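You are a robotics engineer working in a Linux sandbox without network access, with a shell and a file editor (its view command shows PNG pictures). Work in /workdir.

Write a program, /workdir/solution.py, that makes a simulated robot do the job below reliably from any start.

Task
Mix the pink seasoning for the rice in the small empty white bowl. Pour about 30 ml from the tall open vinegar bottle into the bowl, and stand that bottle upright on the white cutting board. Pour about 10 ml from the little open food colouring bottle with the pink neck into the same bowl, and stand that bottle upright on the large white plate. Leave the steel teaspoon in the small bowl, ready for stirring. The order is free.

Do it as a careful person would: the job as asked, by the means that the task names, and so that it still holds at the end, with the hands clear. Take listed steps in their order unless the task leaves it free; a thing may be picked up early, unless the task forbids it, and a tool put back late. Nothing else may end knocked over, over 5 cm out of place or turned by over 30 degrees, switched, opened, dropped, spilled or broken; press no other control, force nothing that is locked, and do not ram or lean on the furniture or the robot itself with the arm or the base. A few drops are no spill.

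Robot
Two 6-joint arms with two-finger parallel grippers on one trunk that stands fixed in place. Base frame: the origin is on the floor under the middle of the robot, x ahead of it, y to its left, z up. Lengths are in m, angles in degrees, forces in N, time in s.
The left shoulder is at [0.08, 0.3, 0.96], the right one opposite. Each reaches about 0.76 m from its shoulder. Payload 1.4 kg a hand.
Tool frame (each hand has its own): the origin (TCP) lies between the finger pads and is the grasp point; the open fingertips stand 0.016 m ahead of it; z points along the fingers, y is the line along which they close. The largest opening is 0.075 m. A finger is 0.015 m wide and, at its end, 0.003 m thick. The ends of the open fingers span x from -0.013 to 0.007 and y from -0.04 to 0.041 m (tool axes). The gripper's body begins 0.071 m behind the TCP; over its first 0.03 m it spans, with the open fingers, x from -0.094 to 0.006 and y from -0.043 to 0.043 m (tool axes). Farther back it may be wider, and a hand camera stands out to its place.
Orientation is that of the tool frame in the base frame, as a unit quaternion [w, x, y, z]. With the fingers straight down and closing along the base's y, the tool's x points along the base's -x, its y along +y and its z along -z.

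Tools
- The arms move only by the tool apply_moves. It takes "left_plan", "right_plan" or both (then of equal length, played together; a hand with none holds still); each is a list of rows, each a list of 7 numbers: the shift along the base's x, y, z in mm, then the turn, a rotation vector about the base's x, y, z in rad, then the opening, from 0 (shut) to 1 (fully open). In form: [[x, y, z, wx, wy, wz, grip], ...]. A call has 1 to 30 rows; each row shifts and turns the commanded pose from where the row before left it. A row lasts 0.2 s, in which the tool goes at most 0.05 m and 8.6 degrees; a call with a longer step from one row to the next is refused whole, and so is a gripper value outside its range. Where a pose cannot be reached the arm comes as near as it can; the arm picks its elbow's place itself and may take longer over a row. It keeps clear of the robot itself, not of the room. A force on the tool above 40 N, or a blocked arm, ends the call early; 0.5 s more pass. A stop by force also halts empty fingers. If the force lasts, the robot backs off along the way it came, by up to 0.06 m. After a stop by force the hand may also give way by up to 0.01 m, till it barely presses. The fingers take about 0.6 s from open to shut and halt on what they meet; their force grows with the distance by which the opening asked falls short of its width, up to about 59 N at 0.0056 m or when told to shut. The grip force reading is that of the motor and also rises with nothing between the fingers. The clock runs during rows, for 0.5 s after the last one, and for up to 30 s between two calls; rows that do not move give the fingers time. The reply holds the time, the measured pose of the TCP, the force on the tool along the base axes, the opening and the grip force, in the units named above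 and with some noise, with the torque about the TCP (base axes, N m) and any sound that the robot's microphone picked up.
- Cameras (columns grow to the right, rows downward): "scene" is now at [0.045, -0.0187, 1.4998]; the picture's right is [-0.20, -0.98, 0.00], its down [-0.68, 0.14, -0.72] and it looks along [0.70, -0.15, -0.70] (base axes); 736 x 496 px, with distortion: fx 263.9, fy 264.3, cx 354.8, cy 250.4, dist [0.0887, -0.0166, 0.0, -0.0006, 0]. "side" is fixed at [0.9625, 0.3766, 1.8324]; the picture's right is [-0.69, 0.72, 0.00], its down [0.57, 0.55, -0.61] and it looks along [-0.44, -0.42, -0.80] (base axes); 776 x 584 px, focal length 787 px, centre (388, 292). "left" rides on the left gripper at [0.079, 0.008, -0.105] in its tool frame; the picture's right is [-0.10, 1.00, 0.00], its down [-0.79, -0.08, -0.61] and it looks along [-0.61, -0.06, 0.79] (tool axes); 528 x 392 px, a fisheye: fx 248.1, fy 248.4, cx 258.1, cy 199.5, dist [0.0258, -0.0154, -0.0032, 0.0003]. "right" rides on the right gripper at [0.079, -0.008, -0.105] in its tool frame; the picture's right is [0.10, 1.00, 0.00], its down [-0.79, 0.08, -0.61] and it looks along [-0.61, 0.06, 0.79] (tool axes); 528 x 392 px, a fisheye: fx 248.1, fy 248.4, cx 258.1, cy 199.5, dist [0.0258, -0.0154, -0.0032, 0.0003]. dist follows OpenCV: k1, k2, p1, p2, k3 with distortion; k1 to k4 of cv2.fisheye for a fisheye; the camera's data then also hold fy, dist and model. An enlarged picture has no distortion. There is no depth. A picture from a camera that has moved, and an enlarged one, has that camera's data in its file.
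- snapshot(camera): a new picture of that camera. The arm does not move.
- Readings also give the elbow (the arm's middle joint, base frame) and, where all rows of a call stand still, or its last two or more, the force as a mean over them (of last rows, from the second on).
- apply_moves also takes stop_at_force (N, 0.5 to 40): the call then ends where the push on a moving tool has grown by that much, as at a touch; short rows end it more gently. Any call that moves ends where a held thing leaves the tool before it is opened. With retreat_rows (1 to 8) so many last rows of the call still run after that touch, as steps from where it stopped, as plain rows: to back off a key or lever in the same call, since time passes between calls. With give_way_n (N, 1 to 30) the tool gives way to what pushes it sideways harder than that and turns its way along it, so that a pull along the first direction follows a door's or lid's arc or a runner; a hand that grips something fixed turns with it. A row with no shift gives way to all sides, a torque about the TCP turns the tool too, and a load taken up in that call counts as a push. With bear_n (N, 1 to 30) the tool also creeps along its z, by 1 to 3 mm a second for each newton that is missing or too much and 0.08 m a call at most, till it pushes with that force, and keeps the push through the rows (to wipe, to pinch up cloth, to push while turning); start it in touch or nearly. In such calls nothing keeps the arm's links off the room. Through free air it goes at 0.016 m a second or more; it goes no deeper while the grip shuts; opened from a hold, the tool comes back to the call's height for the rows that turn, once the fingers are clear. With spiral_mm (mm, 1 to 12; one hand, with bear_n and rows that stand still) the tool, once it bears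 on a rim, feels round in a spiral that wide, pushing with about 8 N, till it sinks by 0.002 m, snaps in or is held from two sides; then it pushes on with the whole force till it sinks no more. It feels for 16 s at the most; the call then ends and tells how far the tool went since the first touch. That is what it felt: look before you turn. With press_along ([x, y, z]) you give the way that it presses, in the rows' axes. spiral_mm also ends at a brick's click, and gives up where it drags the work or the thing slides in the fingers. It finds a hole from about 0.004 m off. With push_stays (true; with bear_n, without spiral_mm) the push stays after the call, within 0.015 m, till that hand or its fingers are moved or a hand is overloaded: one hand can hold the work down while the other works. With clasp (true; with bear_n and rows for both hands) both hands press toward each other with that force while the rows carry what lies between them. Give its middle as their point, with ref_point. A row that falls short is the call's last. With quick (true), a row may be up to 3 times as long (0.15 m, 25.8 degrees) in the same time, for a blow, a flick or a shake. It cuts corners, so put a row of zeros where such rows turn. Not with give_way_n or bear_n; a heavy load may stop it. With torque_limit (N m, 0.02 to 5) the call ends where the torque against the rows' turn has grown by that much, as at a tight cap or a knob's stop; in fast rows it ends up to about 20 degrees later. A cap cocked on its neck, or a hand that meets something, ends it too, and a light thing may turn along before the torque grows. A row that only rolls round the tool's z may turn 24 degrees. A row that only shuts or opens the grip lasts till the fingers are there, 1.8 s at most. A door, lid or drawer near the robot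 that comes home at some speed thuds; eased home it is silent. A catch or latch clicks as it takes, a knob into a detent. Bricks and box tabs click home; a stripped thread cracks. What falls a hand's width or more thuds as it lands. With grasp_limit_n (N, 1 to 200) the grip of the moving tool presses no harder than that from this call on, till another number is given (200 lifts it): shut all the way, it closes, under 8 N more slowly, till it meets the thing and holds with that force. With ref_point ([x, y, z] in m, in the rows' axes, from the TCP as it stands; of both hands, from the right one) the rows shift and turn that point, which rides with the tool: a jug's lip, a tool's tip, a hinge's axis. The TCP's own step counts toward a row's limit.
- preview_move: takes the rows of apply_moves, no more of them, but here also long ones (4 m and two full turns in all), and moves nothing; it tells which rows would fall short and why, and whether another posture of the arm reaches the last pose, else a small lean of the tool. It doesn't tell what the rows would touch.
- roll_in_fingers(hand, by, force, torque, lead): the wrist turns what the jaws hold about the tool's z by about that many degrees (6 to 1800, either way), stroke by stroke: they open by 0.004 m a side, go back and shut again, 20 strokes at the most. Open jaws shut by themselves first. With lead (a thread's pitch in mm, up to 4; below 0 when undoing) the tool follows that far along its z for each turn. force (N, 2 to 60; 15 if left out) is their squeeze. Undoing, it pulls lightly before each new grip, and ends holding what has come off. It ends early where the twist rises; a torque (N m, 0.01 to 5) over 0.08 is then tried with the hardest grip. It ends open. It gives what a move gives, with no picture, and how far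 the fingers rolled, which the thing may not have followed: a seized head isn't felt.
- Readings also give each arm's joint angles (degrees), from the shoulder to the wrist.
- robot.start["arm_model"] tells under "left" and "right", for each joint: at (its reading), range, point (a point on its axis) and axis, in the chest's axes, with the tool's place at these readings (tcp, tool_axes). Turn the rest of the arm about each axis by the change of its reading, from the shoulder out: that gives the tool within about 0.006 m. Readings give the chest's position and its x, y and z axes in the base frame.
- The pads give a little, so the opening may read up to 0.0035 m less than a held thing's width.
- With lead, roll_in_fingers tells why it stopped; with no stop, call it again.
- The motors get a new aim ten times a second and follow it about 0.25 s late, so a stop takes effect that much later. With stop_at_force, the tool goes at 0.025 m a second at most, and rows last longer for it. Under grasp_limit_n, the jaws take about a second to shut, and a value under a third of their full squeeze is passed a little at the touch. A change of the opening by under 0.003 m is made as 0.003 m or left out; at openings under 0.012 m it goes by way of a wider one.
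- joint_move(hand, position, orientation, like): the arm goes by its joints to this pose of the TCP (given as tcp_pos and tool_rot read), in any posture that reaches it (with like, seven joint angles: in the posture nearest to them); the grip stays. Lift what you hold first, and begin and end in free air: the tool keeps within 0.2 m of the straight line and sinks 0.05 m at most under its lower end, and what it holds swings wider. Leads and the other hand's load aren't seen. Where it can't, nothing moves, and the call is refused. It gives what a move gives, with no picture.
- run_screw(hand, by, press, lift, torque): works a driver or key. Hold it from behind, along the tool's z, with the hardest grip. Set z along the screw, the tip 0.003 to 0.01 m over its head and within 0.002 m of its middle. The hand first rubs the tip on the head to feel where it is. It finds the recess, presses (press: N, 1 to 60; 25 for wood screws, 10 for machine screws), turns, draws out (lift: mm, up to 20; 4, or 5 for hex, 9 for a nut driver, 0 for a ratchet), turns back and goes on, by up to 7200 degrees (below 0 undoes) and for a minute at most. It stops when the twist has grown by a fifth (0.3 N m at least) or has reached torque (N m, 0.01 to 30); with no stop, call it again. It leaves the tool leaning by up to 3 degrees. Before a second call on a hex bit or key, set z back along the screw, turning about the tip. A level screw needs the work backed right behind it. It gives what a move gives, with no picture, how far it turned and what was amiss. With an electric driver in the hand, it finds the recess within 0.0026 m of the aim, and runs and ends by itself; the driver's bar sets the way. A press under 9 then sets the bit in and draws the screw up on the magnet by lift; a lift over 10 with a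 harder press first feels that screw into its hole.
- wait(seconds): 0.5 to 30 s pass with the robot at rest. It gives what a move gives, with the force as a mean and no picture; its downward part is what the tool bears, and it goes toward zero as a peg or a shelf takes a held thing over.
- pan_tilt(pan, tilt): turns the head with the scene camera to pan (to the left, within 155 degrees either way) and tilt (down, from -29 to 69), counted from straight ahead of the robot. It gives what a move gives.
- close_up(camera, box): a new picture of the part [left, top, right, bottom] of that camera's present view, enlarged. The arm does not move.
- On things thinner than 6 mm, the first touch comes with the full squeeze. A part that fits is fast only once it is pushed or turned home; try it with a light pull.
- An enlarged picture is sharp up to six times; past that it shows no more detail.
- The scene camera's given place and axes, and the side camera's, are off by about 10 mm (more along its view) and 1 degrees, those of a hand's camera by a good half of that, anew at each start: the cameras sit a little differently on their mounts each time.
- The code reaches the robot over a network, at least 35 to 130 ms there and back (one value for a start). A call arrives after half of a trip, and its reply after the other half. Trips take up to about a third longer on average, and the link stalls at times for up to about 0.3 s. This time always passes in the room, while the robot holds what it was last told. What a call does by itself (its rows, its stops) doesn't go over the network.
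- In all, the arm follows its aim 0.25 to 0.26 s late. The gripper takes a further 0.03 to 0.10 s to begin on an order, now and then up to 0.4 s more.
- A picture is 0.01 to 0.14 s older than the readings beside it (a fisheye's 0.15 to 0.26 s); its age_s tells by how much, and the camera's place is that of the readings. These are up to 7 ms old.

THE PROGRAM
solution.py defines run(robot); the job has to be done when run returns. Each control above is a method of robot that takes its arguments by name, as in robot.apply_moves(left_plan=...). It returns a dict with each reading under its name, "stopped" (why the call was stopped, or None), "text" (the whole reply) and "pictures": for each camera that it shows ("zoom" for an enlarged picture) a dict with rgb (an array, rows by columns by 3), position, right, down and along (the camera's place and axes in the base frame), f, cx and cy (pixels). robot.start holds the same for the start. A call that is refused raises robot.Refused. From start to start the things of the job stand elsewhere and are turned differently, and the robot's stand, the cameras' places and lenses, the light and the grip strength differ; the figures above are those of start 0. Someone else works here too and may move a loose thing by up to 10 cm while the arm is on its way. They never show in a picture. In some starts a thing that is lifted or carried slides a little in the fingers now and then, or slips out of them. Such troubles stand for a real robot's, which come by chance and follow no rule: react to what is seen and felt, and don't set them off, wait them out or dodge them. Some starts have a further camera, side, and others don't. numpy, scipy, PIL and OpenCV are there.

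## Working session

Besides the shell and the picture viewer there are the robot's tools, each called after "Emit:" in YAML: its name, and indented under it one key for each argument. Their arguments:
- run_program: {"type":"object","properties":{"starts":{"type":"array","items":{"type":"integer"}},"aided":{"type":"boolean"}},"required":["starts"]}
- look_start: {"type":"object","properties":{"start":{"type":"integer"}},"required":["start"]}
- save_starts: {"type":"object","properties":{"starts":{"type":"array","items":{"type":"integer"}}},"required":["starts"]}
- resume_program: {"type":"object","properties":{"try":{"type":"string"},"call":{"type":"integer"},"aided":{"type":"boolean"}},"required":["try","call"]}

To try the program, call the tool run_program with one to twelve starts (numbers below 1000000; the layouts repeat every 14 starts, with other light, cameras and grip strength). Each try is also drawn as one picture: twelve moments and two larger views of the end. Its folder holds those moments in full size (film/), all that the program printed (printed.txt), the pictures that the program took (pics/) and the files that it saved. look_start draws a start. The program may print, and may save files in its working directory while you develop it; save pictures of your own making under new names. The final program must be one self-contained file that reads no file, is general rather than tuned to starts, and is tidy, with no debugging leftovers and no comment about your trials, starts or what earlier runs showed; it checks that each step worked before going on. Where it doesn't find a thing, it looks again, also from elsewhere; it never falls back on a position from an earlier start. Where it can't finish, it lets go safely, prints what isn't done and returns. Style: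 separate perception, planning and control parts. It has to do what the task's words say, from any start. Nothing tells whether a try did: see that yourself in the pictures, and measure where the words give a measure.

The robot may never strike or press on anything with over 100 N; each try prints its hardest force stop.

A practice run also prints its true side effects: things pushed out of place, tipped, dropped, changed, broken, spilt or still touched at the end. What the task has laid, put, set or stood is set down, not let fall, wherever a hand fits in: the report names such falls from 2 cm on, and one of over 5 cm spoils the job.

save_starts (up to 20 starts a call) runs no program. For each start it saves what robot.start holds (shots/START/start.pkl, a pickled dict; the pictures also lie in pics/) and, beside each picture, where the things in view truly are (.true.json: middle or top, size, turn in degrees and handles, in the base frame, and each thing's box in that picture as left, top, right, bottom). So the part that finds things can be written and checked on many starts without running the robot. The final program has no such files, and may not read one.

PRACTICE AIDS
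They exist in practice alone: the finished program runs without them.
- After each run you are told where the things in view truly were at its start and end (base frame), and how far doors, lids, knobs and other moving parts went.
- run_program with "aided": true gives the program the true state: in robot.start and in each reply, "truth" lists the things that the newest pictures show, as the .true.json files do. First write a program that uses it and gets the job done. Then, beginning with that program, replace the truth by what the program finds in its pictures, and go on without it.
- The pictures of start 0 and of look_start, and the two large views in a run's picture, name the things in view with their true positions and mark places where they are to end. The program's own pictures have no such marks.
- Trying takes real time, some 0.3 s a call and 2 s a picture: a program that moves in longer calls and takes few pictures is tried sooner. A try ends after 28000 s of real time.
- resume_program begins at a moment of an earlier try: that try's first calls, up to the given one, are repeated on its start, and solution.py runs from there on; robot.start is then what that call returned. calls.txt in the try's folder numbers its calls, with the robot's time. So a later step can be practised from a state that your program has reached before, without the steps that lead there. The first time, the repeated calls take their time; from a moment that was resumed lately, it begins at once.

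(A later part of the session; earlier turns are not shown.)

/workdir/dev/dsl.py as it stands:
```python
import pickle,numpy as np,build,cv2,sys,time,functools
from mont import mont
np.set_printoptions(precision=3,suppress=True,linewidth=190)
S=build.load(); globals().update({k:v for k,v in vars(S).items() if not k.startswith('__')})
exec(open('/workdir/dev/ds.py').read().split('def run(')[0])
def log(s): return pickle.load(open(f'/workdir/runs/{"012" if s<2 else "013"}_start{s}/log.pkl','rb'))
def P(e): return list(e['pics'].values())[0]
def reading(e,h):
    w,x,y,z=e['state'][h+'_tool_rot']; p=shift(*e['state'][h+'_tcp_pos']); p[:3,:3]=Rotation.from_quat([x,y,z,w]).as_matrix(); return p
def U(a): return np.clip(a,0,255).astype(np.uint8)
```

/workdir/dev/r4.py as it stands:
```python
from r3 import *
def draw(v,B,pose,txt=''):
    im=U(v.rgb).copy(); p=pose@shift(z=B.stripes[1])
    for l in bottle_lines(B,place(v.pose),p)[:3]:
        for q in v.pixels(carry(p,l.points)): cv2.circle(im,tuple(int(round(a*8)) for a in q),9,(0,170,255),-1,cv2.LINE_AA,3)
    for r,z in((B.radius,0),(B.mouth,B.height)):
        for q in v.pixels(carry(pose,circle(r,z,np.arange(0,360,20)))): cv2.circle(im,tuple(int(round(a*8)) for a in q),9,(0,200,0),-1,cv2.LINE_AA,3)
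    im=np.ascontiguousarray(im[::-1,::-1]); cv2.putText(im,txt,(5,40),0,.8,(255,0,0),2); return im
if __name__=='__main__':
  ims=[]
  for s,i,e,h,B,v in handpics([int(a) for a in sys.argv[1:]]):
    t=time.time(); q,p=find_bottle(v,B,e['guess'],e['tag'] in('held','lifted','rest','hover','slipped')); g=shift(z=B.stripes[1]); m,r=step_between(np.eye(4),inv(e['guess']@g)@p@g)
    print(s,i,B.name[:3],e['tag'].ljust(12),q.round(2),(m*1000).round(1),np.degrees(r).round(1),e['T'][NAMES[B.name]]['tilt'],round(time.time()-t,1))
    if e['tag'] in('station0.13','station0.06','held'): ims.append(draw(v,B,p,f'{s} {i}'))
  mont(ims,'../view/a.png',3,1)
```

Emit:
run_program:
  starts: [32,33,34,133,36,37,136,39,138,41,44,45]

```text
start 32: the program ran to its end; ended at 386 s after 235 calls; force stops 0; side effects: none; picture: runs/024_start32/film.png
truly, at the start (base frame, m): rice vinegar bottle middle [0.692, -0.32, 0.999], turned 90.0 degrees; small rice bowl middle [0.57, -0.035, 0.93], turned 4.0 degrees; board top [0.815, -0.02, 0.911], turned -88.0 degrees; food colouring bottle middle [0.425, 0.054, 0.943], turned 75.0 degrees; serving plate top [0.487, 0.273, 0.906], turned -20.0 degrees; teaspoon middle [0.507, -0.195, 0.907], turned -1.0 degrees; serving plate middle [0.487, 0.273, 0.91], turned -20.0 degrees; vinegar cap middle [0.55, -0.4, 0.908], turned -90.0 degrees; right unit drawer middle [0.627, -0.3, 0.78], slid to 0.0 (shut 0.0, open 0.475); colouring cap middle [0.65, 0.33, 0.908], turned -90.0 degrees; right middle cupboard door middle [0.429, 0.176, 0.51], turned to 0.0 degrees (shut 0.0, open 108.0)
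truly, at the end (base frame, m): rice vinegar bottle middle [0.759, -0.117, 1.01], turned 121.0 degrees; small rice bowl middle [0.57, -0.035, 0.93], turned 4.0 degrees; board top [0.815, -0.02, 0.911], turned -89.0 degrees; food colouring bottle middle [0.499, 0.28, 0.949], turned 104.0 degrees; serving plate top [0.487, 0.273, 0.906], turned -20.0 degrees; teaspoon middle [0.585, -0.07, 0.95], turned 92.0 degrees
truly, parts that move: right unit drawer slides from 0 (shut) to 475 (open) mm: 0 at the start, 0 to 0 on the way, 0 at the end; right middle cupboard door turns from 0 (shut) to 108 (open) degrees: 0 at the start, 0 to 0 on the way, 0 at the end; lunch box catch turns from 0 (shut) to 100 (open) degrees: 0 at the start, 0 to 0 on the way, 0 at the end; lunch box lid turns from 0 (shut) to 105 (open) degrees: -0 at the start, -0 to -0 on the way, -0 at the end
col . 84.0:3.6 86.1:7.4 86.8:8.3 87.9:9.1 89.1:9.1 90.1:10.1 = 10.1
vin 80.3:1.2 . 82.9:3.7 84.1:12.4 84.4:21.3 84.3:27.9 84.6:31.8 = 33.5

start 33: the program ran to its end; ended at 429 s after 246 calls; force stops 0; side effects: none; picture: runs/024_start33/film.png
truly, at the start (base frame, m): rice vinegar bottle middle [0.44, -0.271, 0.999], turned 11.0 degrees; small rice bowl middle [0.537, -0.008, 0.93], turned -87.0 degrees; board top [0.765, 0.03, 0.911], turned -88.0 degrees; food colouring bottle middle [0.579, 0.129, 0.943], turned 61.0 degrees; serving plate top [0.52, 0.27, 0.906], turned -90.0 degrees; teaspoon middle [0.393, -0.082, 0.907], turned -143.0 degrees; vinegar cap middle [0.5, -0.35, 0.908], turned -90.0 degrees; serving plate middle [0.52, 0.27, 0.91], turned -90.0 degrees; colouring cap middle [0.6, 0.38, 0.908], turned -90.0 degrees; right unit drawer middle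 [0.577, -0.25, 0.78], slid to 0.0 (shut 0.0, open 0.475); right middle cupboard door middle [0.379, 0.226, 0.51], turned to 0.0 degrees (shut 0.0, open 108.0)
truly, at the end (base frame, m): rice vinegar bottle middle [0.712, 0.069, 1.01], turned 40.0 degrees; small rice bowl middle [0.537, -0.008, 0.93], turned -87.0 degrees; board top [0.765, 0.03, 0.911], turned -89.0 degrees; food colouring bottle middle [0.52, 0.266, 0.949], turned 70.0 degrees; serving plate top [0.52, 0.27, 0.906], turned -90.0 degrees; teaspoon middle [0.565, 0.019, 0.951], turned -145.0 degrees
truly, parts that move: right unit drawer slides from 0 (shut) to 475 (open) mm: 0 at the start, 0 to 0 on the way, 0 at the end; right middle cupboard door turns from 0 (shut) to 108 (open) degrees: 0 at the start, 0 to 0 on the way, 0 at the end
col . . . 88.0:3.6 90.0:7.6 90.9:8.7 91.8:9.1 92.8:10.4 = 10.3
vin . . . . . 87.7:7.6 88.3:15.1 89.0:26.3 88.7:30.0 = 30.0

start 34: the program ran to its end; ended at 407 s after 248 calls; force stops 0; side effects: none; picture: runs/024_start34/film.png
truly, at the start (base frame, m): rice vinegar bottle middle [0.582, -0.207, 0.999], turned -82.0 degrees; small rice bowl middle [0.521, -0.063, 0.93], turned 21.0 degrees; board top [0.765, 0.03, 0.911], turned -88.0 degrees; food colouring bottle middle [0.563, 0.077, 0.943], turned -152.0 degrees; serving plate top [0.428, 0.366, 0.906], turned 75.0 degrees; teaspoon middle [0.385, 0.074, 0.907], turned 97.0 degrees; vinegar cap middle [0.5, -0.35, 0.908], turned -90.0 degrees; serving plate middle [0.428, 0.366, 0.91], turned 75.0 degrees; right unit drawer middle [0.577, -0.25, 0.78], slid to 0.0 (shut 0.0, open 0.475); colouring cap middle [0.6, 0.38, 0.908], turned -90.0 degrees
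truly, at the end (base frame, m): rice vinegar bottle middle [0.695, -0.078, 1.01], turned -64.0 degrees; small rice bowl middle [0.521, -0.063, 0.93], turned 21.0 degrees; board top [0.765, 0.03, 0.911], turned -89.0 degrees; food colouring bottle middle [0.428, 0.35, 0.949], turned -99.0 degrees; serving plate top [0.428, 0.366, 0.906], turned 75.0 degrees; teaspoon middle [0.546, -0.084, 0.949], turned 131.0 degrees; serving plate middle [0.428, 0.366, 0.91], turned 75.0 degrees; vinegar cap middle [0.5, -0.35, 0.908], turned -90.0 degrees
truly, parts that move: right unit drawer slides from 0 (shut) to 475 (open) mm: 0 at the start, 0 to 0 on the way, 0 at the end; lunch box catch turns from 0 (shut) to 100 (open) degrees: 0 at the start, 0 to 0 on the way, 0 at the end; lunch box lid turns from 0 (shut) to 105 (open) degrees: -0 at the start, -0 to -0 on the way, -0 at the end; right middle cupboard door turns from 0 (shut) to 108 (open) degrees: 0 at the start, 0 to 0 on the way, 0 at the end
col . . . 87.6:3.8 89.7:8.4 90.3:9.4 = 9.3
vin . . . . . 87.2:1.9 87.4:8.7 87.7:12.2 88.6:18.9 88.8:29.0 = 29.5

start 133: the program ran to its end; ended at 559 s after 335 calls; force stops 0; side effects: none; picture: runs/024_start133/film.png
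truly, at the start (base frame, m): rice vinegar bottle middle [0.687, -0.268, 0.999], turned 53.0 degrees; small rice bowl middle [0.563, -0.138, 0.93], turned 70.0 degrees; board top [0.815, -0.02, 0.911], turned -88.0 degrees; food colouring bottle middle [0.648, 0.002, 0.943], turned -78.0 degrees; serving plate top [0.488, 0.258, 0.906], turned 174.0 degrees; teaspoon middle [0.414, -0.032, 0.907], turned -98.0 degrees; serving plate middle [0.488, 0.258, 0.91], turned 174.0 degrees; vinegar cap middle [0.55, -0.4, 0.908], turned -90.0 degrees; right unit drawer middle [0.627, -0.3, 0.78], slid to 0.0 (shut 0.0, open 0.475); colouring cap middle [0.65, 0.33, 0.908], turned -90.0 degrees; right middle cupboard door middle [0.429, 0.176, 0.51], turned to 0.0 degrees (shut 0.0, open 108.0)
truly, at the end (base frame, m): rice vinegar bottle middle [0.754, -0.12, 1.01], turned 81.0 degrees; small rice bowl middle [0.563, -0.138, 0.93], turned 70.0 degrees; board top [0.815, -0.02, 0.911], turned -88.0 degrees; food colouring bottle middle [0.48, 0.24, 0.949], turned -43.0 degrees; serving plate top [0.488, 0.258, 0.906], turned 174.0 degrees; teaspoon middle [0.594, -0.111, 0.952], turned -146.0 degrees; vinegar cap middle [0.55, -0.4, 0.908], turned -90.0 degrees
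truly, parts that move: right unit drawer slides from 0 (shut) to 475 (open) mm: 0 at the start, 0 to 0 on the way, 0 at the end; right middle cupboard door turns from 0 (shut) to 108 (open) degrees: 0 at the start, 0 to 0 on the way, 0 at the end; lunch box catch turns from 0 (shut) to 100 (open) degrees: 0 at the start, 0 to 0 on the way, 0 at the end; lunch box lid turns from 0 (shut) to 105 (open) degrees: -0 at the start, -0 to -0 on the way, -0 at the end
col . . 85.3:3.6 87.7:4.6 89.6:9.3 = 9.2
vin . . . . . . . . 91.1:9.1 91.2:16.7 91.9:24.0 91.6:29.3 = 29.2

start 36: the program ran to its end; ended at 410 s after 250 calls; force stops 0; side effects: none; picture: runs/024_start36/film.png
truly, at the start (base frame, m): rice vinegar bottle middle [0.44, -0.178, 0.999], turned -157.0 degrees; small rice bowl middle [0.524, -0.049, 0.93], turned 66.0 degrees; board top [0.765, 0.03, 0.911], turned -88.0 degrees; food colouring bottle middle [0.584, 0.116, 0.943], turned 26.0 degrees; serving plate top [0.468, 0.379, 0.906], turned -95.0 degrees; teaspoon middle [0.41, -0.05, 0.907], turned -90.0 degrees; vinegar cap middle [0.5, -0.35, 0.908], turned -90.0 degrees; serving plate middle [0.468, 0.379, 0.91], turned -95.0 degrees; right unit drawer middle [0.577, -0.25, 0.78], slid to 0.0 (shut 0.0, open 0.475); colouring cap middle [0.6, 0.38, 0.908], turned -90.0 degrees; right middle cupboard door middle [0.379, 0.226, 0.51], turned to 0.0 degrees (shut 0.0, open 108.0)
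truly, at the end (base frame, m): rice vinegar bottle middle [0.727, 0.138, 1.01], turned -135.0 degrees; small rice bowl middle [0.524, -0.049, 0.93], turned 66.0 degrees; board top [0.765, 0.03, 0.911], turned -88.0 degrees; food colouring bottle middle [0.464, 0.385, 0.949], turned 55.0 degrees; serving plate top [0.468, 0.379, 0.906], turned -95.0 degrees; teaspoon middle [0.552, -0.026, 0.95], turned -146.0 degrees; serving plate middle [0.468, 0.379, 0.91], turned -95.0 degrees
truly, parts that move: right unit drawer slides from 0 (shut) to 475 (open) mm: 0 at the start, 0 to 0 on the way, 0 at the end; right middle cupboard door turns from 0 (shut) to 108 (open) degrees: 0 at the start, 0 to 0 on the way, 0 at the end
Trying again: the spoon is not where it was
col . 83.5:3.5 85.7:4.4 87.6:9.3 = 9.2
vin . . . . . . 87.0:6.9 87.8:17.0 87.9:24.3 87.8:28.8 = 29.5

start 37: the program ran to its end; ended at 375 s after 228 calls; force stops 0; side effects: none; picture: runs/024_start37/film.png
truly, at the start (base frame, m): rice vinegar bottle middle [0.558, -0.1, 0.999], turned 16.0 degrees; small rice bowl middle [0.519, 0.055, 0.93], turned 121.0 degrees; board top [0.765, 0.03, 0.911], turned -88.0 degrees; food colouring bottle middle [0.391, 0.064, 0.943], turned -163.0 degrees; serving plate top [0.52, 0.27, 0.906], turned -90.0 degrees; teaspoon middle [0.418, -0.108, 0.907], turned 81.0 degrees; serving plate middle [0.52, 0.27, 0.91], turned -90.0 degrees; vinegar cap middle [0.5, -0.35, 0.908], turned -90.0 degrees; right unit drawer middle [0.577, -0.25, 0.78], slid to 0.0 (shut 0.0, open 0.475); colouring cap middle [0.6, 0.38, 0.908], turned -90.0 degrees; right middle cupboard door middle [0.379, 0.226, 0.51], turned to 0.0 degrees (shut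 0.0, open 108.0)
truly, at the end (base frame, m): rice vinegar bottle middle [0.709, 0.105, 1.01], turned 26.0 degrees; small rice bowl middle [0.519, 0.055, 0.93], turned 121.0 degrees; board top [0.765, 0.03, 0.911], turned -88.0 degrees; food colouring bottle middle [0.516, 0.269, 0.949], turned -135.0 degrees; serving plate top [0.52, 0.27, 0.906], turned -90.0 degrees; teaspoon middle [0.523, 0.021, 0.949], turned 113.0 degrees
truly, parts that move: right unit drawer slides from 0 (shut) to 475 (open) mm: 0 at the start, 0 to 0 on the way, 0 at the end; right middle cupboard door turns from 0 (shut) to 108 (open) degrees: 0 at the start, 0 to 0 on the way, 0 at the end; lunch box catch turns from 0 (shut) to 100 (open) degrees: 0 at the start, 0 to 0 on the way, 0 at the end
col . 83.7:3.1 84.9:7.3 85.5:7.5 86.6:7.6 87.7:9.0 88.9:10.0 = 9.9
vin . . . 83.7:5.0 84.5:14.5 84.8:21.0 85.1:29.7 = 30.1

start 136: the program ran to its end; ended at 594 s after 365 calls; force stops 0; side effects: none; picture: runs/024_start136/film.png
truly, at the start (base frame, m): rice vinegar bottle middle [0.528, -0.256, 0.999], turned -111.0 degrees; small rice bowl middle [0.6, -0.107, 0.93], turned 179.0 degrees; board top [0.815, -0.02, 0.911], turned -88.0 degrees; food colouring bottle middle [0.512, 0.001, 0.943], turned 116.0 degrees; serving plate top [0.464, 0.208, 0.906], turned -1.0 degrees; teaspoon middle [0.441, -0.05, 0.907], turned 101.0 degrees; serving plate middle [0.464, 0.208, 0.91], turned -1.0 degrees; vinegar cap middle [0.55, -0.4, 0.908], turned -90.0 degrees; right unit drawer middle [0.627, -0.3, 0.78], slid to 0.0 (shut 0.0, open 0.475); colouring cap middle [0.65, 0.33, 0.908], turned -90.0 degrees; right middle cupboard door middle [0.429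, 0.176, 0.51], turned to 0.0 degrees (shut 0.0, open 108.0)
truly, at the end (base frame, m): rice vinegar bottle middle [0.738, 0.083, 1.01], turned -62.0 degrees; small rice bowl middle [0.6, -0.107, 0.93], turned 179.0 degrees; board top [0.815, -0.02, 0.911], turned -89.0 degrees; food colouring bottle middle [0.448, 0.19, 0.949], turned 154.0 degrees; serving plate top [0.464, 0.208, 0.906], turned -1.0 degrees; teaspoon middle [0.631, -0.111, 0.949], turned 166.0 degrees
truly, parts that move: right unit drawer slides from 0 (shut) to 475 (open) mm: 0 at the start, 0 to 0 on the way, 0 at the end; right middle cupboard door turns from 0 (shut) to 108 (open) degrees: 0 at the start, 0 to 0 on the way, 0 at the end; lunch box catch turns from 0 (shut) to 100 (open) degrees: 0 at the start, 0 to 0 on the way, 0 at the end
Trying again: the right arm stopped: stopped in row 9 (right hand): the held thing left the tool; the commanded pose is now the measured one
col . . . 88.5:3.9 90.6:4.3 92.2:10.1 = 10.3
vin . . . . . . . . . 86.8:0.9 88.0:8.1 88.6:19.8 87.6:18.8 88.9:27.2 88.7:31.1 = 29.2

start 39: the program ran to its end; ended at 599 s after 332 calls; force stops 0; side effects: none; picture: runs/024_start39/film.png
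truly, at the start (base frame, m): rice vinegar bottle middle [0.574, -0.292, 0.999], turned 67.0 degrees; small rice bowl middle [0.528, 0.059, 0.93], turned 39.0 degrees; board top [0.765, 0.08, 0.911], turned -88.0 degrees; food colouring bottle middle [0.383, 0.19, 0.943], turned -17.0 degrees; serving plate top [0.52, 0.32, 0.906], turned -90.0 degrees; teaspoon middle [0.39, 0.041, 0.907], turned 111.0 degrees; vinegar cap middle [0.5, -0.3, 0.908], turned -90.0 degrees; serving plate middle [0.52, 0.32, 0.91], turned -90.0 degrees; right unit drawer middle [0.577, -0.2, 0.78], slid to 0.0 (shut 0.0, open 0.475); colouring cap middle [0.6, 0.43, 0.908], turned -90.0 degrees; right middle cupboard door middle [0.379, 0.276, 0.51], turned to 0.0 degrees (shut 0.0, open 108.0)
truly, at the end (base frame, m): rice vinegar bottle middle [0.73, 0.15, 1.01], turned 132.0 degrees; small rice bowl middle [0.528, 0.059, 0.93], turned 39.0 degrees; board top [0.765, 0.08, 0.911], turned -88.0 degrees; food colouring bottle middle [0.53, 0.323, 0.949], turned -8.0 degrees; serving plate top [0.52, 0.32, 0.906], turned -90.0 degrees; teaspoon middle [0.39, 0.041, 0.907], turned 111.0 degrees
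truly, parts that move: right unit drawer slides from 0 (shut) to 475 (open) mm: 0 at the start, 0 to 0 on the way, 0 at the end; right middle cupboard door turns from 0 (shut) to 108 (open) degrees: 0 at the start, 0 to 0 on the way, 0 at the end; lunch box catch turns from 0 (shut) to 100 (open) degrees: 0 at the start, 0 to 0 on the way, 0 at the end; lunch box lid turns from 0 (shut) to 105 (open) degrees: -0 at the start, -0 to -0 on the way, -0 at the end
Trying again: the spoon is not where it was
Trying again: the spoon is not where it was
Trying again: the spoon is not where it was
Trying again: the left arm did not reach its aim
Trying again: the spoon is not where it was
Trying again: the spoon is not where it was
Trying again: the spoon is not where it was
Trying again: the spoon is not where it was
Giving up: add_spoon did not work
NOT done: spoon in the bowl
col . 83.7:3.9 85.9:7.4 86.6:8.3 87.7:9.6 = 9.4
vin . . . . . . . . 89.0:4.9 89.1:8.2 90.3:18.1 90.4:24.5 90.1:30.1 = 30.2

start 138: the program ran to its end; ended at 431 s after 253 calls; force stops 0; side effects: none; picture: runs/024_start138/film.png
truly, at the start (base frame, m): rice vinegar bottle middle [0.55, -0.15, 0.999], turned 102.0 degrees; small rice bowl middle [0.595, -0.03, 0.93], turned 105.0 degrees; board top [0.815, -0.02, 0.911], turned -88.0 degrees; food colouring bottle middle [0.473, 0.054, 0.943], turned 7.0 degrees; serving plate top [0.487, 0.229, 0.906], turned -104.0 degrees; teaspoon middle [0.409, -0.114, 0.907], turned 89.0 degrees; serving plate middle [0.487, 0.229, 0.91], turned -104.0 degrees; vinegar cap middle [0.55, -0.4, 0.908], turned -90.0 degrees; right unit drawer middle [0.627, -0.3, 0.78], slid to 0.0 (shut 0.0, open 0.475); colouring cap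 middle [0.65, 0.33, 0.908], turned -90.0 degrees; right middle cupboard door middle [0.429, 0.176, 0.51], turned to 0.0 degrees (shut 0.0, open 108.0)
truly, at the end (base frame, m): rice vinegar bottle middle [0.75, -0.114, 1.01], turned 71.0 degrees; small rice bowl middle [0.595, -0.03, 0.93], turned 106.0 degrees; board top [0.815, -0.02, 0.911], turned -88.0 degrees; food colouring bottle middle [0.495, 0.23, 0.949], turned 38.0 degrees; serving plate top [0.487, 0.229, 0.906], turned -104.0 degrees; teaspoon middle [0.62, 0.001, 0.951], turned -126.0 degrees
truly, parts that move: right unit drawer slides from 0 (shut) to 475 (open) mm: 0 at the start, 0 to 0 on the way, 0 at the end; right middle cupboard door turns from 0 (shut) to 108 (open) degrees: 0 at the start, 0 to 0 on the way, 0 at the end
col . 84.1:3.7 85.8:4.2 88.1:9.0 88.8:9.2 89.3:9.2 90.1:9.7 = 9.3
vin . . . 84.4:0.6 . 86.9:0.8 88.1:7.8 88.5:15.2 89.5:27.8 88.5:27.7 89.0:31.8 = 31.3

start 41: the program ran to its end; ended at 759 s after 433 calls; force stops 0; side effects: none; picture: runs/024_start41/film.png
truly, at the start (base frame, m): rice vinegar bottle middle [0.384, -0.239, 0.999], turned 55.0 degrees; small rice bowl middle [0.527, -0.084, 0.93], turned -21.0 degrees; board top [0.765, 0.03, 0.911], turned -88.0 degrees; food colouring bottle middle [0.574, 0.077, 0.943], turned 134.0 degrees; serving plate top [0.52, 0.27, 0.906], turned -90.0 degrees; teaspoon middle [0.392, -0.083, 0.907], turned 90.0 degrees; vinegar cap middle [0.5, -0.35, 0.908], turned -90.0 degrees; serving plate middle [0.52, 0.27, 0.91], turned -90.0 degrees; colouring cap middle [0.6, 0.38, 0.908], turned -90.0 degrees; right unit drawer middle [0.577, -0.25, 0.78], slid to 0.0 (shut 0.0,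 open 0.475); right middle cupboard door middle [0.379, 0.226, 0.51], turned to 0.0 degrees (shut 0.0, open 108.0)
truly, at the end (base frame, m): rice vinegar bottle middle [0.693, 0.097, 1.01], turned 94.0 degrees; small rice bowl middle [0.527, -0.084, 0.93], turned -21.0 degrees; board top [0.765, 0.03, 0.911], turned -89.0 degrees; food colouring bottle middle [0.517, 0.265, 0.949], turned 141.0 degrees; serving plate top [0.52, 0.27, 0.906], turned -90.0 degrees; teaspoon middle [0.515, -0.055, 0.949], turned -59.0 degrees
truly, parts that move: right unit drawer slides from 0 (shut) to 475 (open) mm: 0 at the start, 0 to 0 on the way, 0 at the end; right middle cupboard door turns from 0 (shut) to 108 (open) degrees: 0 at the start, 0 to 0 on the way, 0 at the end
Trying again: not found: spoon
Trying again: not found: spoon
Trying again: not found: spoon
Trying again: not found: spoon
Trying again: not found: spoon
Trying again: not found: spoon
Trying again: not found: spoon
Giving up: add_spoon did not work
NOT done: spoon in the bowl
col . . . 88.1:3.1 89.9:4.0 92.4:9.2 92.7:9.5 = 9.4
vin . . . . . . . 88.7:9.2 89.0:18.4 89.7:28.5 = 29.0

start 44: the program ran to its end; ended at 378 s after 233 calls; force stops 0; side effects: none; picture: runs/024_start44/film.png
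truly, at the start (base frame, m): rice vinegar bottle middle [0.568, -0.224, 0.999], turned -75.0 degrees; small rice bowl middle [0.529, -0.008, 0.93], turned -125.0 degrees; board top [0.765, 0.03, 0.911], turned -88.0 degrees; food colouring bottle middle [0.482, 0.126, 0.943], turned 71.0 degrees; serving plate top [0.52, 0.27, 0.906], turned -90.0 degrees; teaspoon middle [0.372, 0.066, 0.907], turned -75.0 degrees; serving plate middle [0.52, 0.27, 0.91], turned -90.0 degrees; vinegar cap middle [0.5, -0.35, 0.908], turned -90.0 degrees; right unit drawer middle [0.577, -0.25, 0.78], slid to 0.0 (shut 0.0, open 0.475); colouring cap middle [0.6, 0.38, 0.908], turned -90.0 degrees; right middle cupboard door middle [0.379, 0.226, 0.51], turned to 0.0 degrees (shut 0.0, open 108.0)
truly, at the end (base frame, m): rice vinegar bottle middle [0.71, -0.067, 1.01], turned -60.0 degrees; small rice bowl middle [0.529, -0.008, 0.93], turned -125.0 degrees; board top [0.765, 0.03, 0.911], turned -88.0 degrees; food colouring bottle middle [0.519, 0.264, 0.949], turned 116.0 degrees; serving plate top [0.52, 0.27, 0.906], turned -90.0 degrees; teaspoon middle [0.557, 0.022, 0.952], turned -134.0 degrees
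truly, parts that move: right unit drawer slides from 0 (shut) to 475 (open) mm: 0 at the start, 0 to 0 on the way, 0 at the end; right middle cupboard door turns from 0 (shut) to 108 (open) degrees: 0 at the start, 0 to 0 on the way, 0 at the end; lunch box catch turns from 0 (shut) to 100 (open) degrees: 0 at the start, 0 to 0 on the way, 0 at the end; lunch box lid turns from 0 (shut) to 105 (open) degrees: -0 at the start, -0 to -0 on the way, -0 at the end
col . . . 88.0:3.9 90.1:8.2 90.8:9.4 = 9.1
vin . . . 84.1:0.7 85.4:8.3 86.3:18.2 86.4:24.9 86.5:31.0 = 30.9

start 45: the program ran to its end; ended at 448 s after 266 calls; force stops 0; side effects: none; picture: runs/024_start45/film.png
truly, at the start (base frame, m): rice vinegar bottle middle [0.547, -0.33, 0.999], turned -12.0 degrees; small rice bowl middle [0.524, -0.128, 0.93], turned 158.0 degrees; board top [0.765, -0.02, 0.911], turned -88.0 degrees; food colouring bottle middle [0.546, 0.04, 0.943], turned -7.0 degrees; serving plate top [0.445, 0.232, 0.906], turned 112.0 degrees; teaspoon middle [0.418, -0.164, 0.907], turned -89.0 degrees; serving plate middle [0.445, 0.232, 0.91], turned 112.0 degrees; vinegar cap middle [0.5, -0.4, 0.908], turned -90.0 degrees; right unit drawer middle [0.577, -0.3, 0.78], slid to 0.0 (shut 0.0, open 0.475); colouring cap middle [0.6, 0.33, 0.908], turned -90.0 degrees; right middle cupboard door middle [0.379, 0.176, 0.51], turned to 0.0 degrees (shut 0.0, open 108.0)
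truly, at the end (base frame, m): rice vinegar bottle middle [0.705, -0.127, 1.01], turned 14.0 degrees; small rice bowl middle [0.524, -0.128, 0.93], turned 158.0 degrees; board top [0.765, -0.02, 0.911], turned -89.0 degrees; food colouring bottle middle [0.445, 0.22, 0.949], turned 30.0 degrees; serving plate top [0.445, 0.232, 0.906], turned 112.0 degrees; teaspoon middle [0.556, -0.118, 0.949], turned -148.0 degrees; vinegar cap middle [0.5, -0.4, 0.908], turned -90.0 degrees
truly, parts that move: right unit drawer slides from 0 (shut) to 475 (open) mm: 0 at the start, 0 to 0 on the way, 0 at the end; right middle cupboard door turns from 0 (shut) to 108 (open) degrees: 0 at the start, 0 to 0 on the way, 0 at the end; lunch box catch turns from 0 (shut) to 100 (open) degrees: 0 at the start, 0 to 0 on the way, 0 at the end
Trying again: the spoon is not where it was
col . . . 88.2:4.1 90.0:8.4 90.5:9.0 91.6:9.8 = 9.8
vin . . . . . . . 88.9:6.9 89.7:14.8 90.2:24.9 89.6:28.2 = 28.2
```

```bash
cd /workdir/dev; wc -l parts/*; cat rl.py; cat dbg.py; cat ../runs/024_start39/dbg.txt | head -150
```

```text
   86 parts/00_head.py
  130 parts/10_geometry.py
  631 parts/20_perception.py
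  380 parts/30_planning.py
  161 parts/40_control.py
  383 parts/50_job.py
 1771 total
from dsl import *
import glob
BB={'vinegar':VINEGAR,'colouring':COLOURING}
def rlog(r):
    L=pickle.load(open(f'/workdir/runs/{r}/log.pkl','rb'))
    return L
def pic(e):
    p=dict(e['pic']); p['rgb']=cv2.imdecode(p['rgb'],1); return p
def hv(e): return View(pic(e),e['mount'])
from r4 import draw
# ---- debugging layer ----
import pickle, io, sys as _sys, traceback
NAMES={'vinegar':'rice vinegar bottle','colouring':'food colouring bottle','bowl':'small rice bowl','spoon':'teaspoon'}
_LOG=[]; _TXT=[]; _T={}; _J=[]
def say(*a): _TXT.append('%.0f '%_J[0].link.readings['time']+' '.join(str(x) for x in a) if _J else str(a))
def _tru(n):
    t=_T.get(NAMES.get(n)); return t and (t['centre'],t['tilt'])
_call=Link.call
def call(s,name,**a):
    r=_call(s,name,**a)
    for t in r.get('truth',[]): _T[t['name']+('_top' if 'top' in t else '')]=t
    if 'out of reach' in r.get('text',''): say('REACH',r['text'].split('out of reach')[1][:130].replace(chr(10),' '))
    if r.get('stopped'): say('STOPPED',r['stopped'])
    if r.get('pictures') and name in('snapshot','close_up'):
        f=_sys._getframe(1); st=[]
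        while f and len(st)<6: st.append(f.f_code.co_name); f=f.f_back
        p=dict(list(r['pictures'].values())[0]); p['rgb']=cv2.imencode('.png',np.asarray(p['rgb']))[1]
        _LOG.append(dict(name=name,stack=st,args=a,state={k:v for k,v in s.readings.items() if k not in('pictures','text','arm_model','truth')},T=dict(_T),pic=p,n=_N[0]))
    _N[0]+=1
    return r
_N=[0]; Link.call=call
def _wrap(owner,name,show):
    f=getattr(owner,name) if owner else globals()[name]
    def g(*a,**k):
        r=f(*a,**k)
        try:
            o=show(r,*a,**k)
            if o is not None: say(f'[{_N[0]} p{len(_LOG)-1}]',name,o)
        except Exception as e: say('dbg',name,repr(e))
        return r
    g.__name__=name
    if owner: setattr(owner,name,g)
    else: globals()[name]=g
def _d(a,b):
    m,w=step_between(np.eye(4),inv(a)@b); return f'{(m*1000).round(0)} {np.degrees(w).round(1)}'
def _fb(r,view,bottle,expected,held):
    _LOG[-1].update(mount=view.pose,expected=expected,held=held,B=bottle.name,res=r); g=shift(z=bottle.stripes[1])
    return f'{bottle.name[:3]} {held} {r[0]:.2f} {_d(expected@g,r[1]@g)} {_tru(bottle.name)}'
_wrap(None,'find_bottle',_fb)
def _fs(r,view,area,hidden,turns=None):
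    _LOG[-1].update(pose=view.pose,res=r); return f'{r[0]:.2f} {place(r[1]@shift(.07)).round(3)} {heading(r[1][:3,0]):.0f} {_tru("spoon")}'
_wrap(None,'find_spoon',_fs)
def _pv(r,view,bowl): _LOG[-1].update(bowl=bowl,res=r); return f'{r}'
_wrap(None,'pool_volume',_pv)
_wrap(None,'refit_outline',lambda r,v,n,p,free=False:f'{n} {r[0]:.2f} {_d(p,r[1])}')
_wrap(None,'spoon_leans_in',lambda r,*a:f'{r:.2f}')
_wrap(None,'camera_mount',lambda r,v,w,n:r is not None and _d(n,r))
_wrap(None,'plan_errand',lambda r,*a,**k:f'{r.hand} {r.cost:.2f} {r.pours} {place(inv(r.load.hold)).round(3)}')
_wrap(Scene,'update',lambda r,s,v,names,*a:f'unseen {r} '+' '.join(f'{n[:3]}{place(s.things[n])[:2].round(3)}' for n in names if n in s.things))
_wrap(Scene,'agree',lambda r,s,h,n,p:f'{h} {(place(s.offsets[h])*1000).round(0)} rise {_J[0].arms[h].rise*1000:.0f} skew {_d(np.eye(4),_J[0].arms[h].skew)}')
_wrap(Arm,'lower_to_touch',lambda r,a,g:f'{r} {((place(a.pose())-place(g))*1000).round(0)}')
_wrap(Planner,'pour',lambda r,*a:f'{r[0]:.2f} toward {r[1].toward} twist {r[1].twist} above {r[1].above} aside {r[1].aside}' if _sys._getframe(2).f_code.co_name=='dose' else None)
_wrap(Planner,'take_spoon',lambda r,p:f'{p.hand} {r[0]:.2f} {r[1] and (place(inv(r[1].hold)).round(3),r[1].opening)}')
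_wrap(Job,'check_hold',lambda r,*a:f'{r} secure {a[1].load.secure} {place(inv(a[1].load.hold)).round(3)} {tilt(a[1].load.hold)-90:.1f}' if r or not a[1].load.secure else None)
for _n in('pick','put','take_spoon','lay_spoon'): _wrap(Job,_n,lambda r,j,*a,**k:f"w {[round(x.width(),4) for x in j.arms.values()]}")
_PUL=[]
def _trim(r,a):
    _PUL.append(tilt(a.pose()@a.load.hold)); return f"tilt aim {tilt(a.aim@a.load.hold):.2f} read {_PUL[-1]:.2f} err {((place(a.pose())-place(a.aim))*1000).round(0)} F {a.link.readings[a.hand+'_force']}"
_wrap(Arm,'trim',_trim)
_DOS={}
def _adv(r,d,h,g):
    _DOS.setdefault(d.bottle.name[:3],[]).append(f'{_PUL[-1]:.1f}:{d.poured:.1f}' if abs(d.poured)>.6 else '.')
    return f'{d.poured:.1f} next {d.angles[h]:.2f}'
_wrap(Dosing,'advance',_adv)
_res=Arm.resume
def resume(a,reason):
    say('RESUME',reason,'aim-pose',_d(a.aim,a.pose()),'aimq',joints_for(a.hand,a.aim)[0].round(0),a.link.readings.get('text','')[:900]); _res(a,reason)
Arm.resume=resume
_print=print
def print(*a):
    say('PRINT',*a)
    if not a[0].startswith('Done'): _print(*a)
def run(robot):
    np.set_printoptions(precision=4,suppress=True)
    for t in robot.start.get('truth',[]): _T[t['name']+('_top' if 'top' in t else '')]=t
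    j=Job(robot); _J.append(j)
    try: j.run()
    except Exception: say(traceback.format_exc()); raise
    finally:
        for k,v in _DOS.items(): _print(k,*v,f'= {[d.poured for n,d in j.dosings.items() if n[:3]==k][0]:.1f}')
        open('dbg.txt','w').write('\n'.join(_TXT)+'\n'); pickle.dump(_LOG,open('log.pkl','wb'))
17 [12 p2] camera_mount [-6.  1. 15.] [-0.1 -0.3  0.1]
22 [20 p5] camera_mount [ 3. -2.  7.] [ 0.1  0.1 -0.4]
24 [24 p8] find_spoon 0.61 [0.398 0.038 0.9  ] -72 None
24 [24 p8] update unseen [] boa[0.776 0.074] pla[0.535 0.318] bow[0.537 0.056] vin[ 0.572 -0.294] col[0.394 0.189] pin[0.615 0.427] yel[ 0.499 -0.299] spo[0.376 0.105]
24 [25 p9] refit_outline bowl 0.94 [-6. -2.  7.] [ 0.5 -0.4  0. ]
24 [26 p10] refit_outline bowl 0.94 [-0. -0.  0.] [-0. -0.  0.]
24 [26 p10] pool_volume 0.0
24 [26 p10] plan_errand left 2.19 True [-0.003  0.     0.044]
38 [31 p11] find_bottle col False 0.79 [-17.   1. -15.] [-0.2  1.1  0. ] None
38 [31 p11] agree left [-14.   5.   0.] rise 13 skew [0. 0. 0.] [-0.1 -1.1  0.2]
40 [33 p12] find_bottle col False 0.92 [ 6.  0. -2.] [-0.9  3.4  0. ] None
40 [33 p12] agree left [-5.  4.  0.] rise 9 skew [0. 0. 0.] [-0.7 -4.5  0.8]
44 [36 p13] find_bottle col False 0.92 [-2. -1.  0.] [-0.4 -0.2  0. ] None
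44 [36 p13] agree left [-7.  4.  0.] rise 9 skew [0. 0. 0.] [-0.9 -4.3  1.1]
47 [38 p14] find_bottle col False 0.75 [ 2.  0. -1.] [ 0.5  0.6 -0. ] None
47 [38 p14] agree left [-5.  4.  0.] rise 9 skew [0. 0. 0.] [-0.6 -4.9  0.8]
55 [44 p15] find_bottle col True 0.83 [-1.  0.  0.] [ 0.1 -1.2 -0. ] None
55 [44 p15] pick w [0.031, 0.0295]
55 [44 p15] pour 1.89 toward 75.0 twist -40 above 0.046 aside [0. 0. 0.]
55 [45 p16] refit_outline bowl 0.94 [-6. -2.  7.] [ 0.5 -0.4  0. ]
62 [47 p17] refit_outline bowl 0.80 [-0. -0.  1.] [ 0.  0. -0.]
62 [47 p17] pool_volume 0.0
65 [48 p17] trim tilt aim 70.00 read 69.74 err [ 4. -2. -0.] F [2.9, -1.7, -1.1]
67 [50 p18] find_bottle col True 0.92 [-0. -1. -0.] [-0.4  0.4  0. ] None
72 [51 p18] trim tilt aim 82.00 read 81.42 err [ 1. -1.  0.] F [3.2, -1.3, -0.5]
74 [53 p19] refit_outline bowl 0.79 [-0. -0.  0.] [0. 0. 0.]
74 [53 p19] pool_volume 0.0
74 [53 p19] advance 0.0 next 84.22
74 [54 p20] find_bottle col True 0.92 [-1. -1. -0.] [-0.3  0.5  0. ] None
79 [55 p20] trim tilt aim 84.22 read 83.71 err [ 1. -1. -1.] F [3.7, -0.9, 0.2]
82 [57 p21] refit_outline bowl 0.83 [-1. -0.  1.] [0. 0. 0.]
82 [57 p21] pool_volume 3.683813624323371
84 [59 p22] refit_outline bowl 0.77 [-0. -0.  1.] [ 0.  0. -0.]
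84 [59 p22] pool_volume 3.8673313948164956
84 [59 p22] advance 3.9 next 86.16
84 [60 p23] find_bottle col True 0.92 [-1. -1. -0.] [-0.3  0.6  0. ] None
89 [61 p23] trim tilt aim 86.16 read 85.86 err [ 1. -1.  1.] F [4.6, -1.4, 1.1]
91 [63 p24] refit_outline bowl 0.80 [-1. -0.  1.] [0. 0. 0.]
91 [63 p24] pool_volume 4.969238585155236
93 [65 p25] refit_outline bowl 0.80 [-0. -0.  1.] [0. 0. 0.]
93 [65 p25] pool_volume 7.411923049836307
93 [65 p25] advance 7.4 next 87.24
93 [66 p26] find_bottle col True 0.92 [-1. -1. -0.] [-0.4  0.6  0. ] None
99 [67 p26] trim tilt aim 87.24 read 86.65 err [ 1. -2. -0.] F [3.9, -1.9, -0.4]
101 [69 p27] refit_outline bowl 0.80 [-0. -0.  1.] [0. 0. 0.]
101 [69 p27] pool_volume 5.426793158770077
104 [71 p28] refit_outline bowl 0.81 [-0. -0.  1.] [ 0.  0. -0.]
104 [71 p28] pool_volume 8.282164973450442
104 [71 p28] advance 8.3 next 88.21
104 [72 p29] find_bottle col True 0.92 [-2. -1. -0.] [-0.4  0.5  0. ] None
109 [73 p29] trim tilt aim 88.21 read 87.66 err [ 2. -1.  0.] F [4.4, -1.6, 0.2]
111 [75 p30] refit_outline bowl 0.80 [-0. -0.  1.] [0. 0. 0.]
111 [75 p30] pool_volume 9.683322638259504
114 [77 p31] refit_outline bowl 0.82 [-0. -0.  0.] [-0.  0.  0.]
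114 [77 p31] pool_volume 9.623051654723376
114 [77 p31] advance 9.6 next 89.15
114 [78 p32] find_bottle col True 0.96 [-1. -1. -0.] [-0.4  0.7  0. ] None
121 [81 p33] refit_outline plate 0.83 [ 3.  1. -4.] [ 0.6 -1.4  0. ]
121 [82 p34] find_bottle col True 1.00 [-2. -0. -0.] [0.  0.5 0. ] None
126 [85 p34] lower_to_touch True [7. 2. 0.]
128 [87 p35] find_bottle col True 0.92 [-2. -1.  0.] [-0.6 -0.8  0. ] None
131 [89 p35] put w [0.0586, 0.0295]
135 [92 p37] find_spoon 0.60 [0.398 0.038 0.9  ] -72 None
135 [92 p37] update unseen [] boa[0.776 0.074] pla[0.535 0.318] bow[0.536 0.056] vin[ 0.572 -0.294] col[0.546 0.322] pin[0.615 0.427] yel[ 0.499 -0.299] spo[0.376 0.105]
135 [93 p38] refit_outline bowl 0.93 [-6. -1.  7.] [ 0.4 -0.6  0. ]
135 [94 p39] refit_outline bowl 0.93 [-0. -0.  0.] [-0. -0.  0.]
135 [94 p39] pool_volume 9.43259950563021
135 [96 p41] find_spoon 0.59 [0.398 0.038 0.9  ] -72 None
135 [96 p41] update unseen [] boa[0.776 0.074] pla[0.535 0.318] bow[0.537 0.056] vin[ 0.572 -0.294] col[0.545 0.321] pin[0.613 0.425] yel[ 0.499 -0.299] spo[0.376 0.105]
135 [97 p42] refit_outline bowl 0.96 [-6.  0.  7.] [ 0.3 -0.7 -0. ]
135 [98 p43] refit_outline bowl 0.95 [ 0.  0. -0.] [-0. -0.  0.]
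135 [98 p43] pool_volume 9.318377149777834
149 [100 p44] refit_outline bowl 0.94 [ 0.  0. -0.] [ 0. -0. -0.]
149 [100 p44] pool_volume 9.303907436020955
149 [100 p44] plan_errand right 4.41 True [0.005 0.    0.094]
157 [105 p45] find_bottle vin False 1.00 [ 1.  2. 27.] [ 5.  -3.7 -0. ] None
157 [105 p45] agree right [-7.  3.  0.] rise -21 skew [0. 0. 0.] [ 1.4  3.6 -4.8]
160 [108 p46] find_bottle vin False 1.00 [-1. -1.  2.] [-0.1 -0.3  0. ] None
160 [108 p46] agree right [-8.  3.  0.] rise -22 skew [0. 0. 0.] [ 1.4  3.9 -4.7]
163 [111 p47] find_bottle vin False 1.00 [1. 0. 1.] [-0.4 -0.4  0. ] None
163 [111 p47] agree right [-8.  3.  0.] rise -23 skew [0. 0. 0.] [ 1.3  4.3 -4.3]
167 [113 p48] find_bottle vin False 0.83 [ 0. -1. -0.] [-0.8 -0.4  0. ] None
167 [113 p48] agree right [-8.  2.  0.] rise -23 skew [0. 0. 0.] [ 1.1  4.7 -3.5]
175 [120 p49] find_bottle vin True 0.75 [-1. -0. -1.] [-0.6  0.4  0. ] None
175 [120 p49] pick w [0.0586, 0.0564]
175 [120 p49] pour 1.46 toward 112.5 twist -50 above 0.046 aside [0. 0. 0.]
175 [121 p50] refit_outline bowl 0.94 [-6.  0.  7.] [ 0.3 -0.6 -0. ]
184 [124 p51] refit_outline bowl 0.99 [0. 0. 0.] [0. 0. 0.]
184 [124 p51] pool_volume 9.413191641433636
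187 [125 p51] trim tilt aim 70.00 read 68.79 err [-0. -1. 17.] F [1.0, 0.7, -1.4]
188 [127 p52] find_bottle vin True 0.92 [-0. -0.  0.] [-0.2  0.  -0. ] None
193 [128 p52] trim tilt aim 82.00 read 80.77 err [ 0. -0.  0.] F [-1.1, -1.1, -3.6]
196 [130 p53] refit_outline bowl 0.98 [ 0. -0. -0.] [ 0. -0. -0.]
196 [130 p53] pool_volume 9.477879430410328
196 [130 p53] advance 0.2 next 83.31
196 [131 p54] find_bottle vin True 0.96 [-2.  0.  0.] [ 0.4 -3.5 -0. ] None
196 [131 p54] check_hold True secure True [0.01  0.    0.097] 18.9
201 [132 p54] trim tilt aim 82.61 read 81.26 err [-1. -1.  2.] F [-3.0, -3.1, -4.4]
203 [134 p55] refit_outline bowl 0.97 [-0.  0.  0.] [ 0. -0. -0.]
203 [134 p55] pool_volume 9.506184892164695
203 [134 p55] advance 0.2 next 83.93
203 [135 p56] find_bottle vin True 1.00 [-1. -0.  0.] [ 0.5 -1.2 -0. ] None
203 [135 p56] check_hold True secure True [0.011 0.001 0.097] 20.1
208 [136 p56] trim tilt aim 83.23 read 81.95 err [ 0. -0. -1.] F [-5.1, -4.9, -5.5]
210 [138 p57] refit_outline bowl 0.98 [-0.  0.  0.] [ 0. -0. -0.]
210 [138 p57] pool_volume 9.474032401806506
210 [138 p57] advance 0.2 next 84.55
210 [139 p58] find_bottle vin True 0.96 [-1. -0. -0.] [ 0.2 -0.5  0. ] None
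215 [140 p58] trim tilt aim 84.55 read 83.32 err [-0. -0. -2.] F [-4.5, -4.1, -5.7]
218 [142 p59] refit_outline bowl 0.98 [-0.  0.  0.] [ 0. -0. -0.]
218 [142 p59] pool_volume 9.454167288959239
218 [142 p59] advance 0.2 next 85.87
218 [143 p60] find_bottle vin True 0.96 [-1. -0. -0.] [ 0.3 -0.6  0. ] None
223 [144 p60] trim tilt aim 85.87 read 84.44 err [-0.  1. -1.] F [-5.1, -5.3, -6.3]
226 [146 p61] refit_outline bowl 0.98 [-0. -0.  0.] [ 0. -0.  0.]
226 [146 p61] pool_volume 9.392872805453841
226 [146 p61] advance 0.1 next 87.19
226 [147 p62] find_bottle vin True 0.96 [-3. -0. -0.] [ 0.3 -1.3  0. ] None
226 [147 p62] check_hold True secure True [0.013 0.001 0.097] 21.4
231 [148 p62] trim tilt aim 86.49 read 85.04 err [-0. -0. -2.] F [-3.0, -4.0, -5.4]
234 [150 p63] refit_outline bowl 0.95 [ 0. -0.  0.] [ 0. -0.  0.]
234 [150 p63] pool_volume 9.435785621408645
234 [150 p63] advance 0.1 next 87.80
234 [151 p64] find_bottle vin True 1.00 [0. 0. 0.] [-0.1 -0.   0. ] None
239 [152 p64] trim tilt aim 87.80 read 86.52 err [-0.  0. -2.] F [-5.4, -5.8, -6.1]
242 [154 p65] refit_outline bowl 0.94 [ 0.  0. -0.] [ 0. -0.  0.]
242 [154 p65] pool_volume 9.518099006643922
242 [154 p65] advance 0.2 next 89.12
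242 [155 p66] find_bottle vin True 0.96 [-0. -0.  0.] [ 0.1 -0.  -0. ] None
247 [156 p66] trim tilt aim 89.12 read 87.77 err [ 0. -0. -2.] F [-5.3, -4.3, -5.3]
250 [158 p67] refit_outline bowl 0.98 [-0. -0.  0.] [ 0. -0.  0.]
250 [158 p67] pool_volume 9.168207590508437
250 [158 p67] advance -0.1 next 90.44
250 [159 p68] find_bottle vin True 1.00 [-0.  0.  0.] [-0.2 -0.1 -0. ] None
256 [160 p68] trim tilt aim 90.44 read 89.01 err [ 0.  0. -3.] F [-4.2, -4.1, -5.0]
258 [162 p69] refit_outline bowl 0.98 [ 0. -0. -0.] [0. 0. 0.]
258 [162 p69] pool_volume 14.069081964759128
261 [164 p70] refit_outline bowl 0.97 [-0. -0.  0.] [0. 0. 0.]
261 [164 p70] pool_volume 14.211849185473705
261 [164 p70] advance 4.9 next 91.24
261 [165 p71] find_bottle vin True 0.96 [-3.  0. -1.] [ 0.3 -1.9  0. ] None
261 [165 p71] check_hold True secure True [0.017 0.001 0.097] 23.3
266 [166 p71] trim tilt aim 90.54 read 89.13 err [ 1.  0. -1.] F [-4.9, -5.7, -5.8]
269 [168 p72] refit_outline bowl 0.97 [-0. -0.  0.] [-0. -0. -0.]
269 [168 p72] pool_volume 16.778188035980445
271 [170 p73] refit_outline bowl 0.96 [-0.  0.  0.] [-0. -0. -0.]
271 [170 p73] pool_volume 17.48306692158876
271 [170 p73] advance 8.2 next 91.53
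271 [171 p74] find_bottle vin True 0.96 [ 0. -0.  0.] [ 0.1 -0.   0. ] None
277 [172 p74] trim tilt aim 91.53 read 90.27 err [1. 0. 1.] F [2.9, 1.0, -2.1]
```

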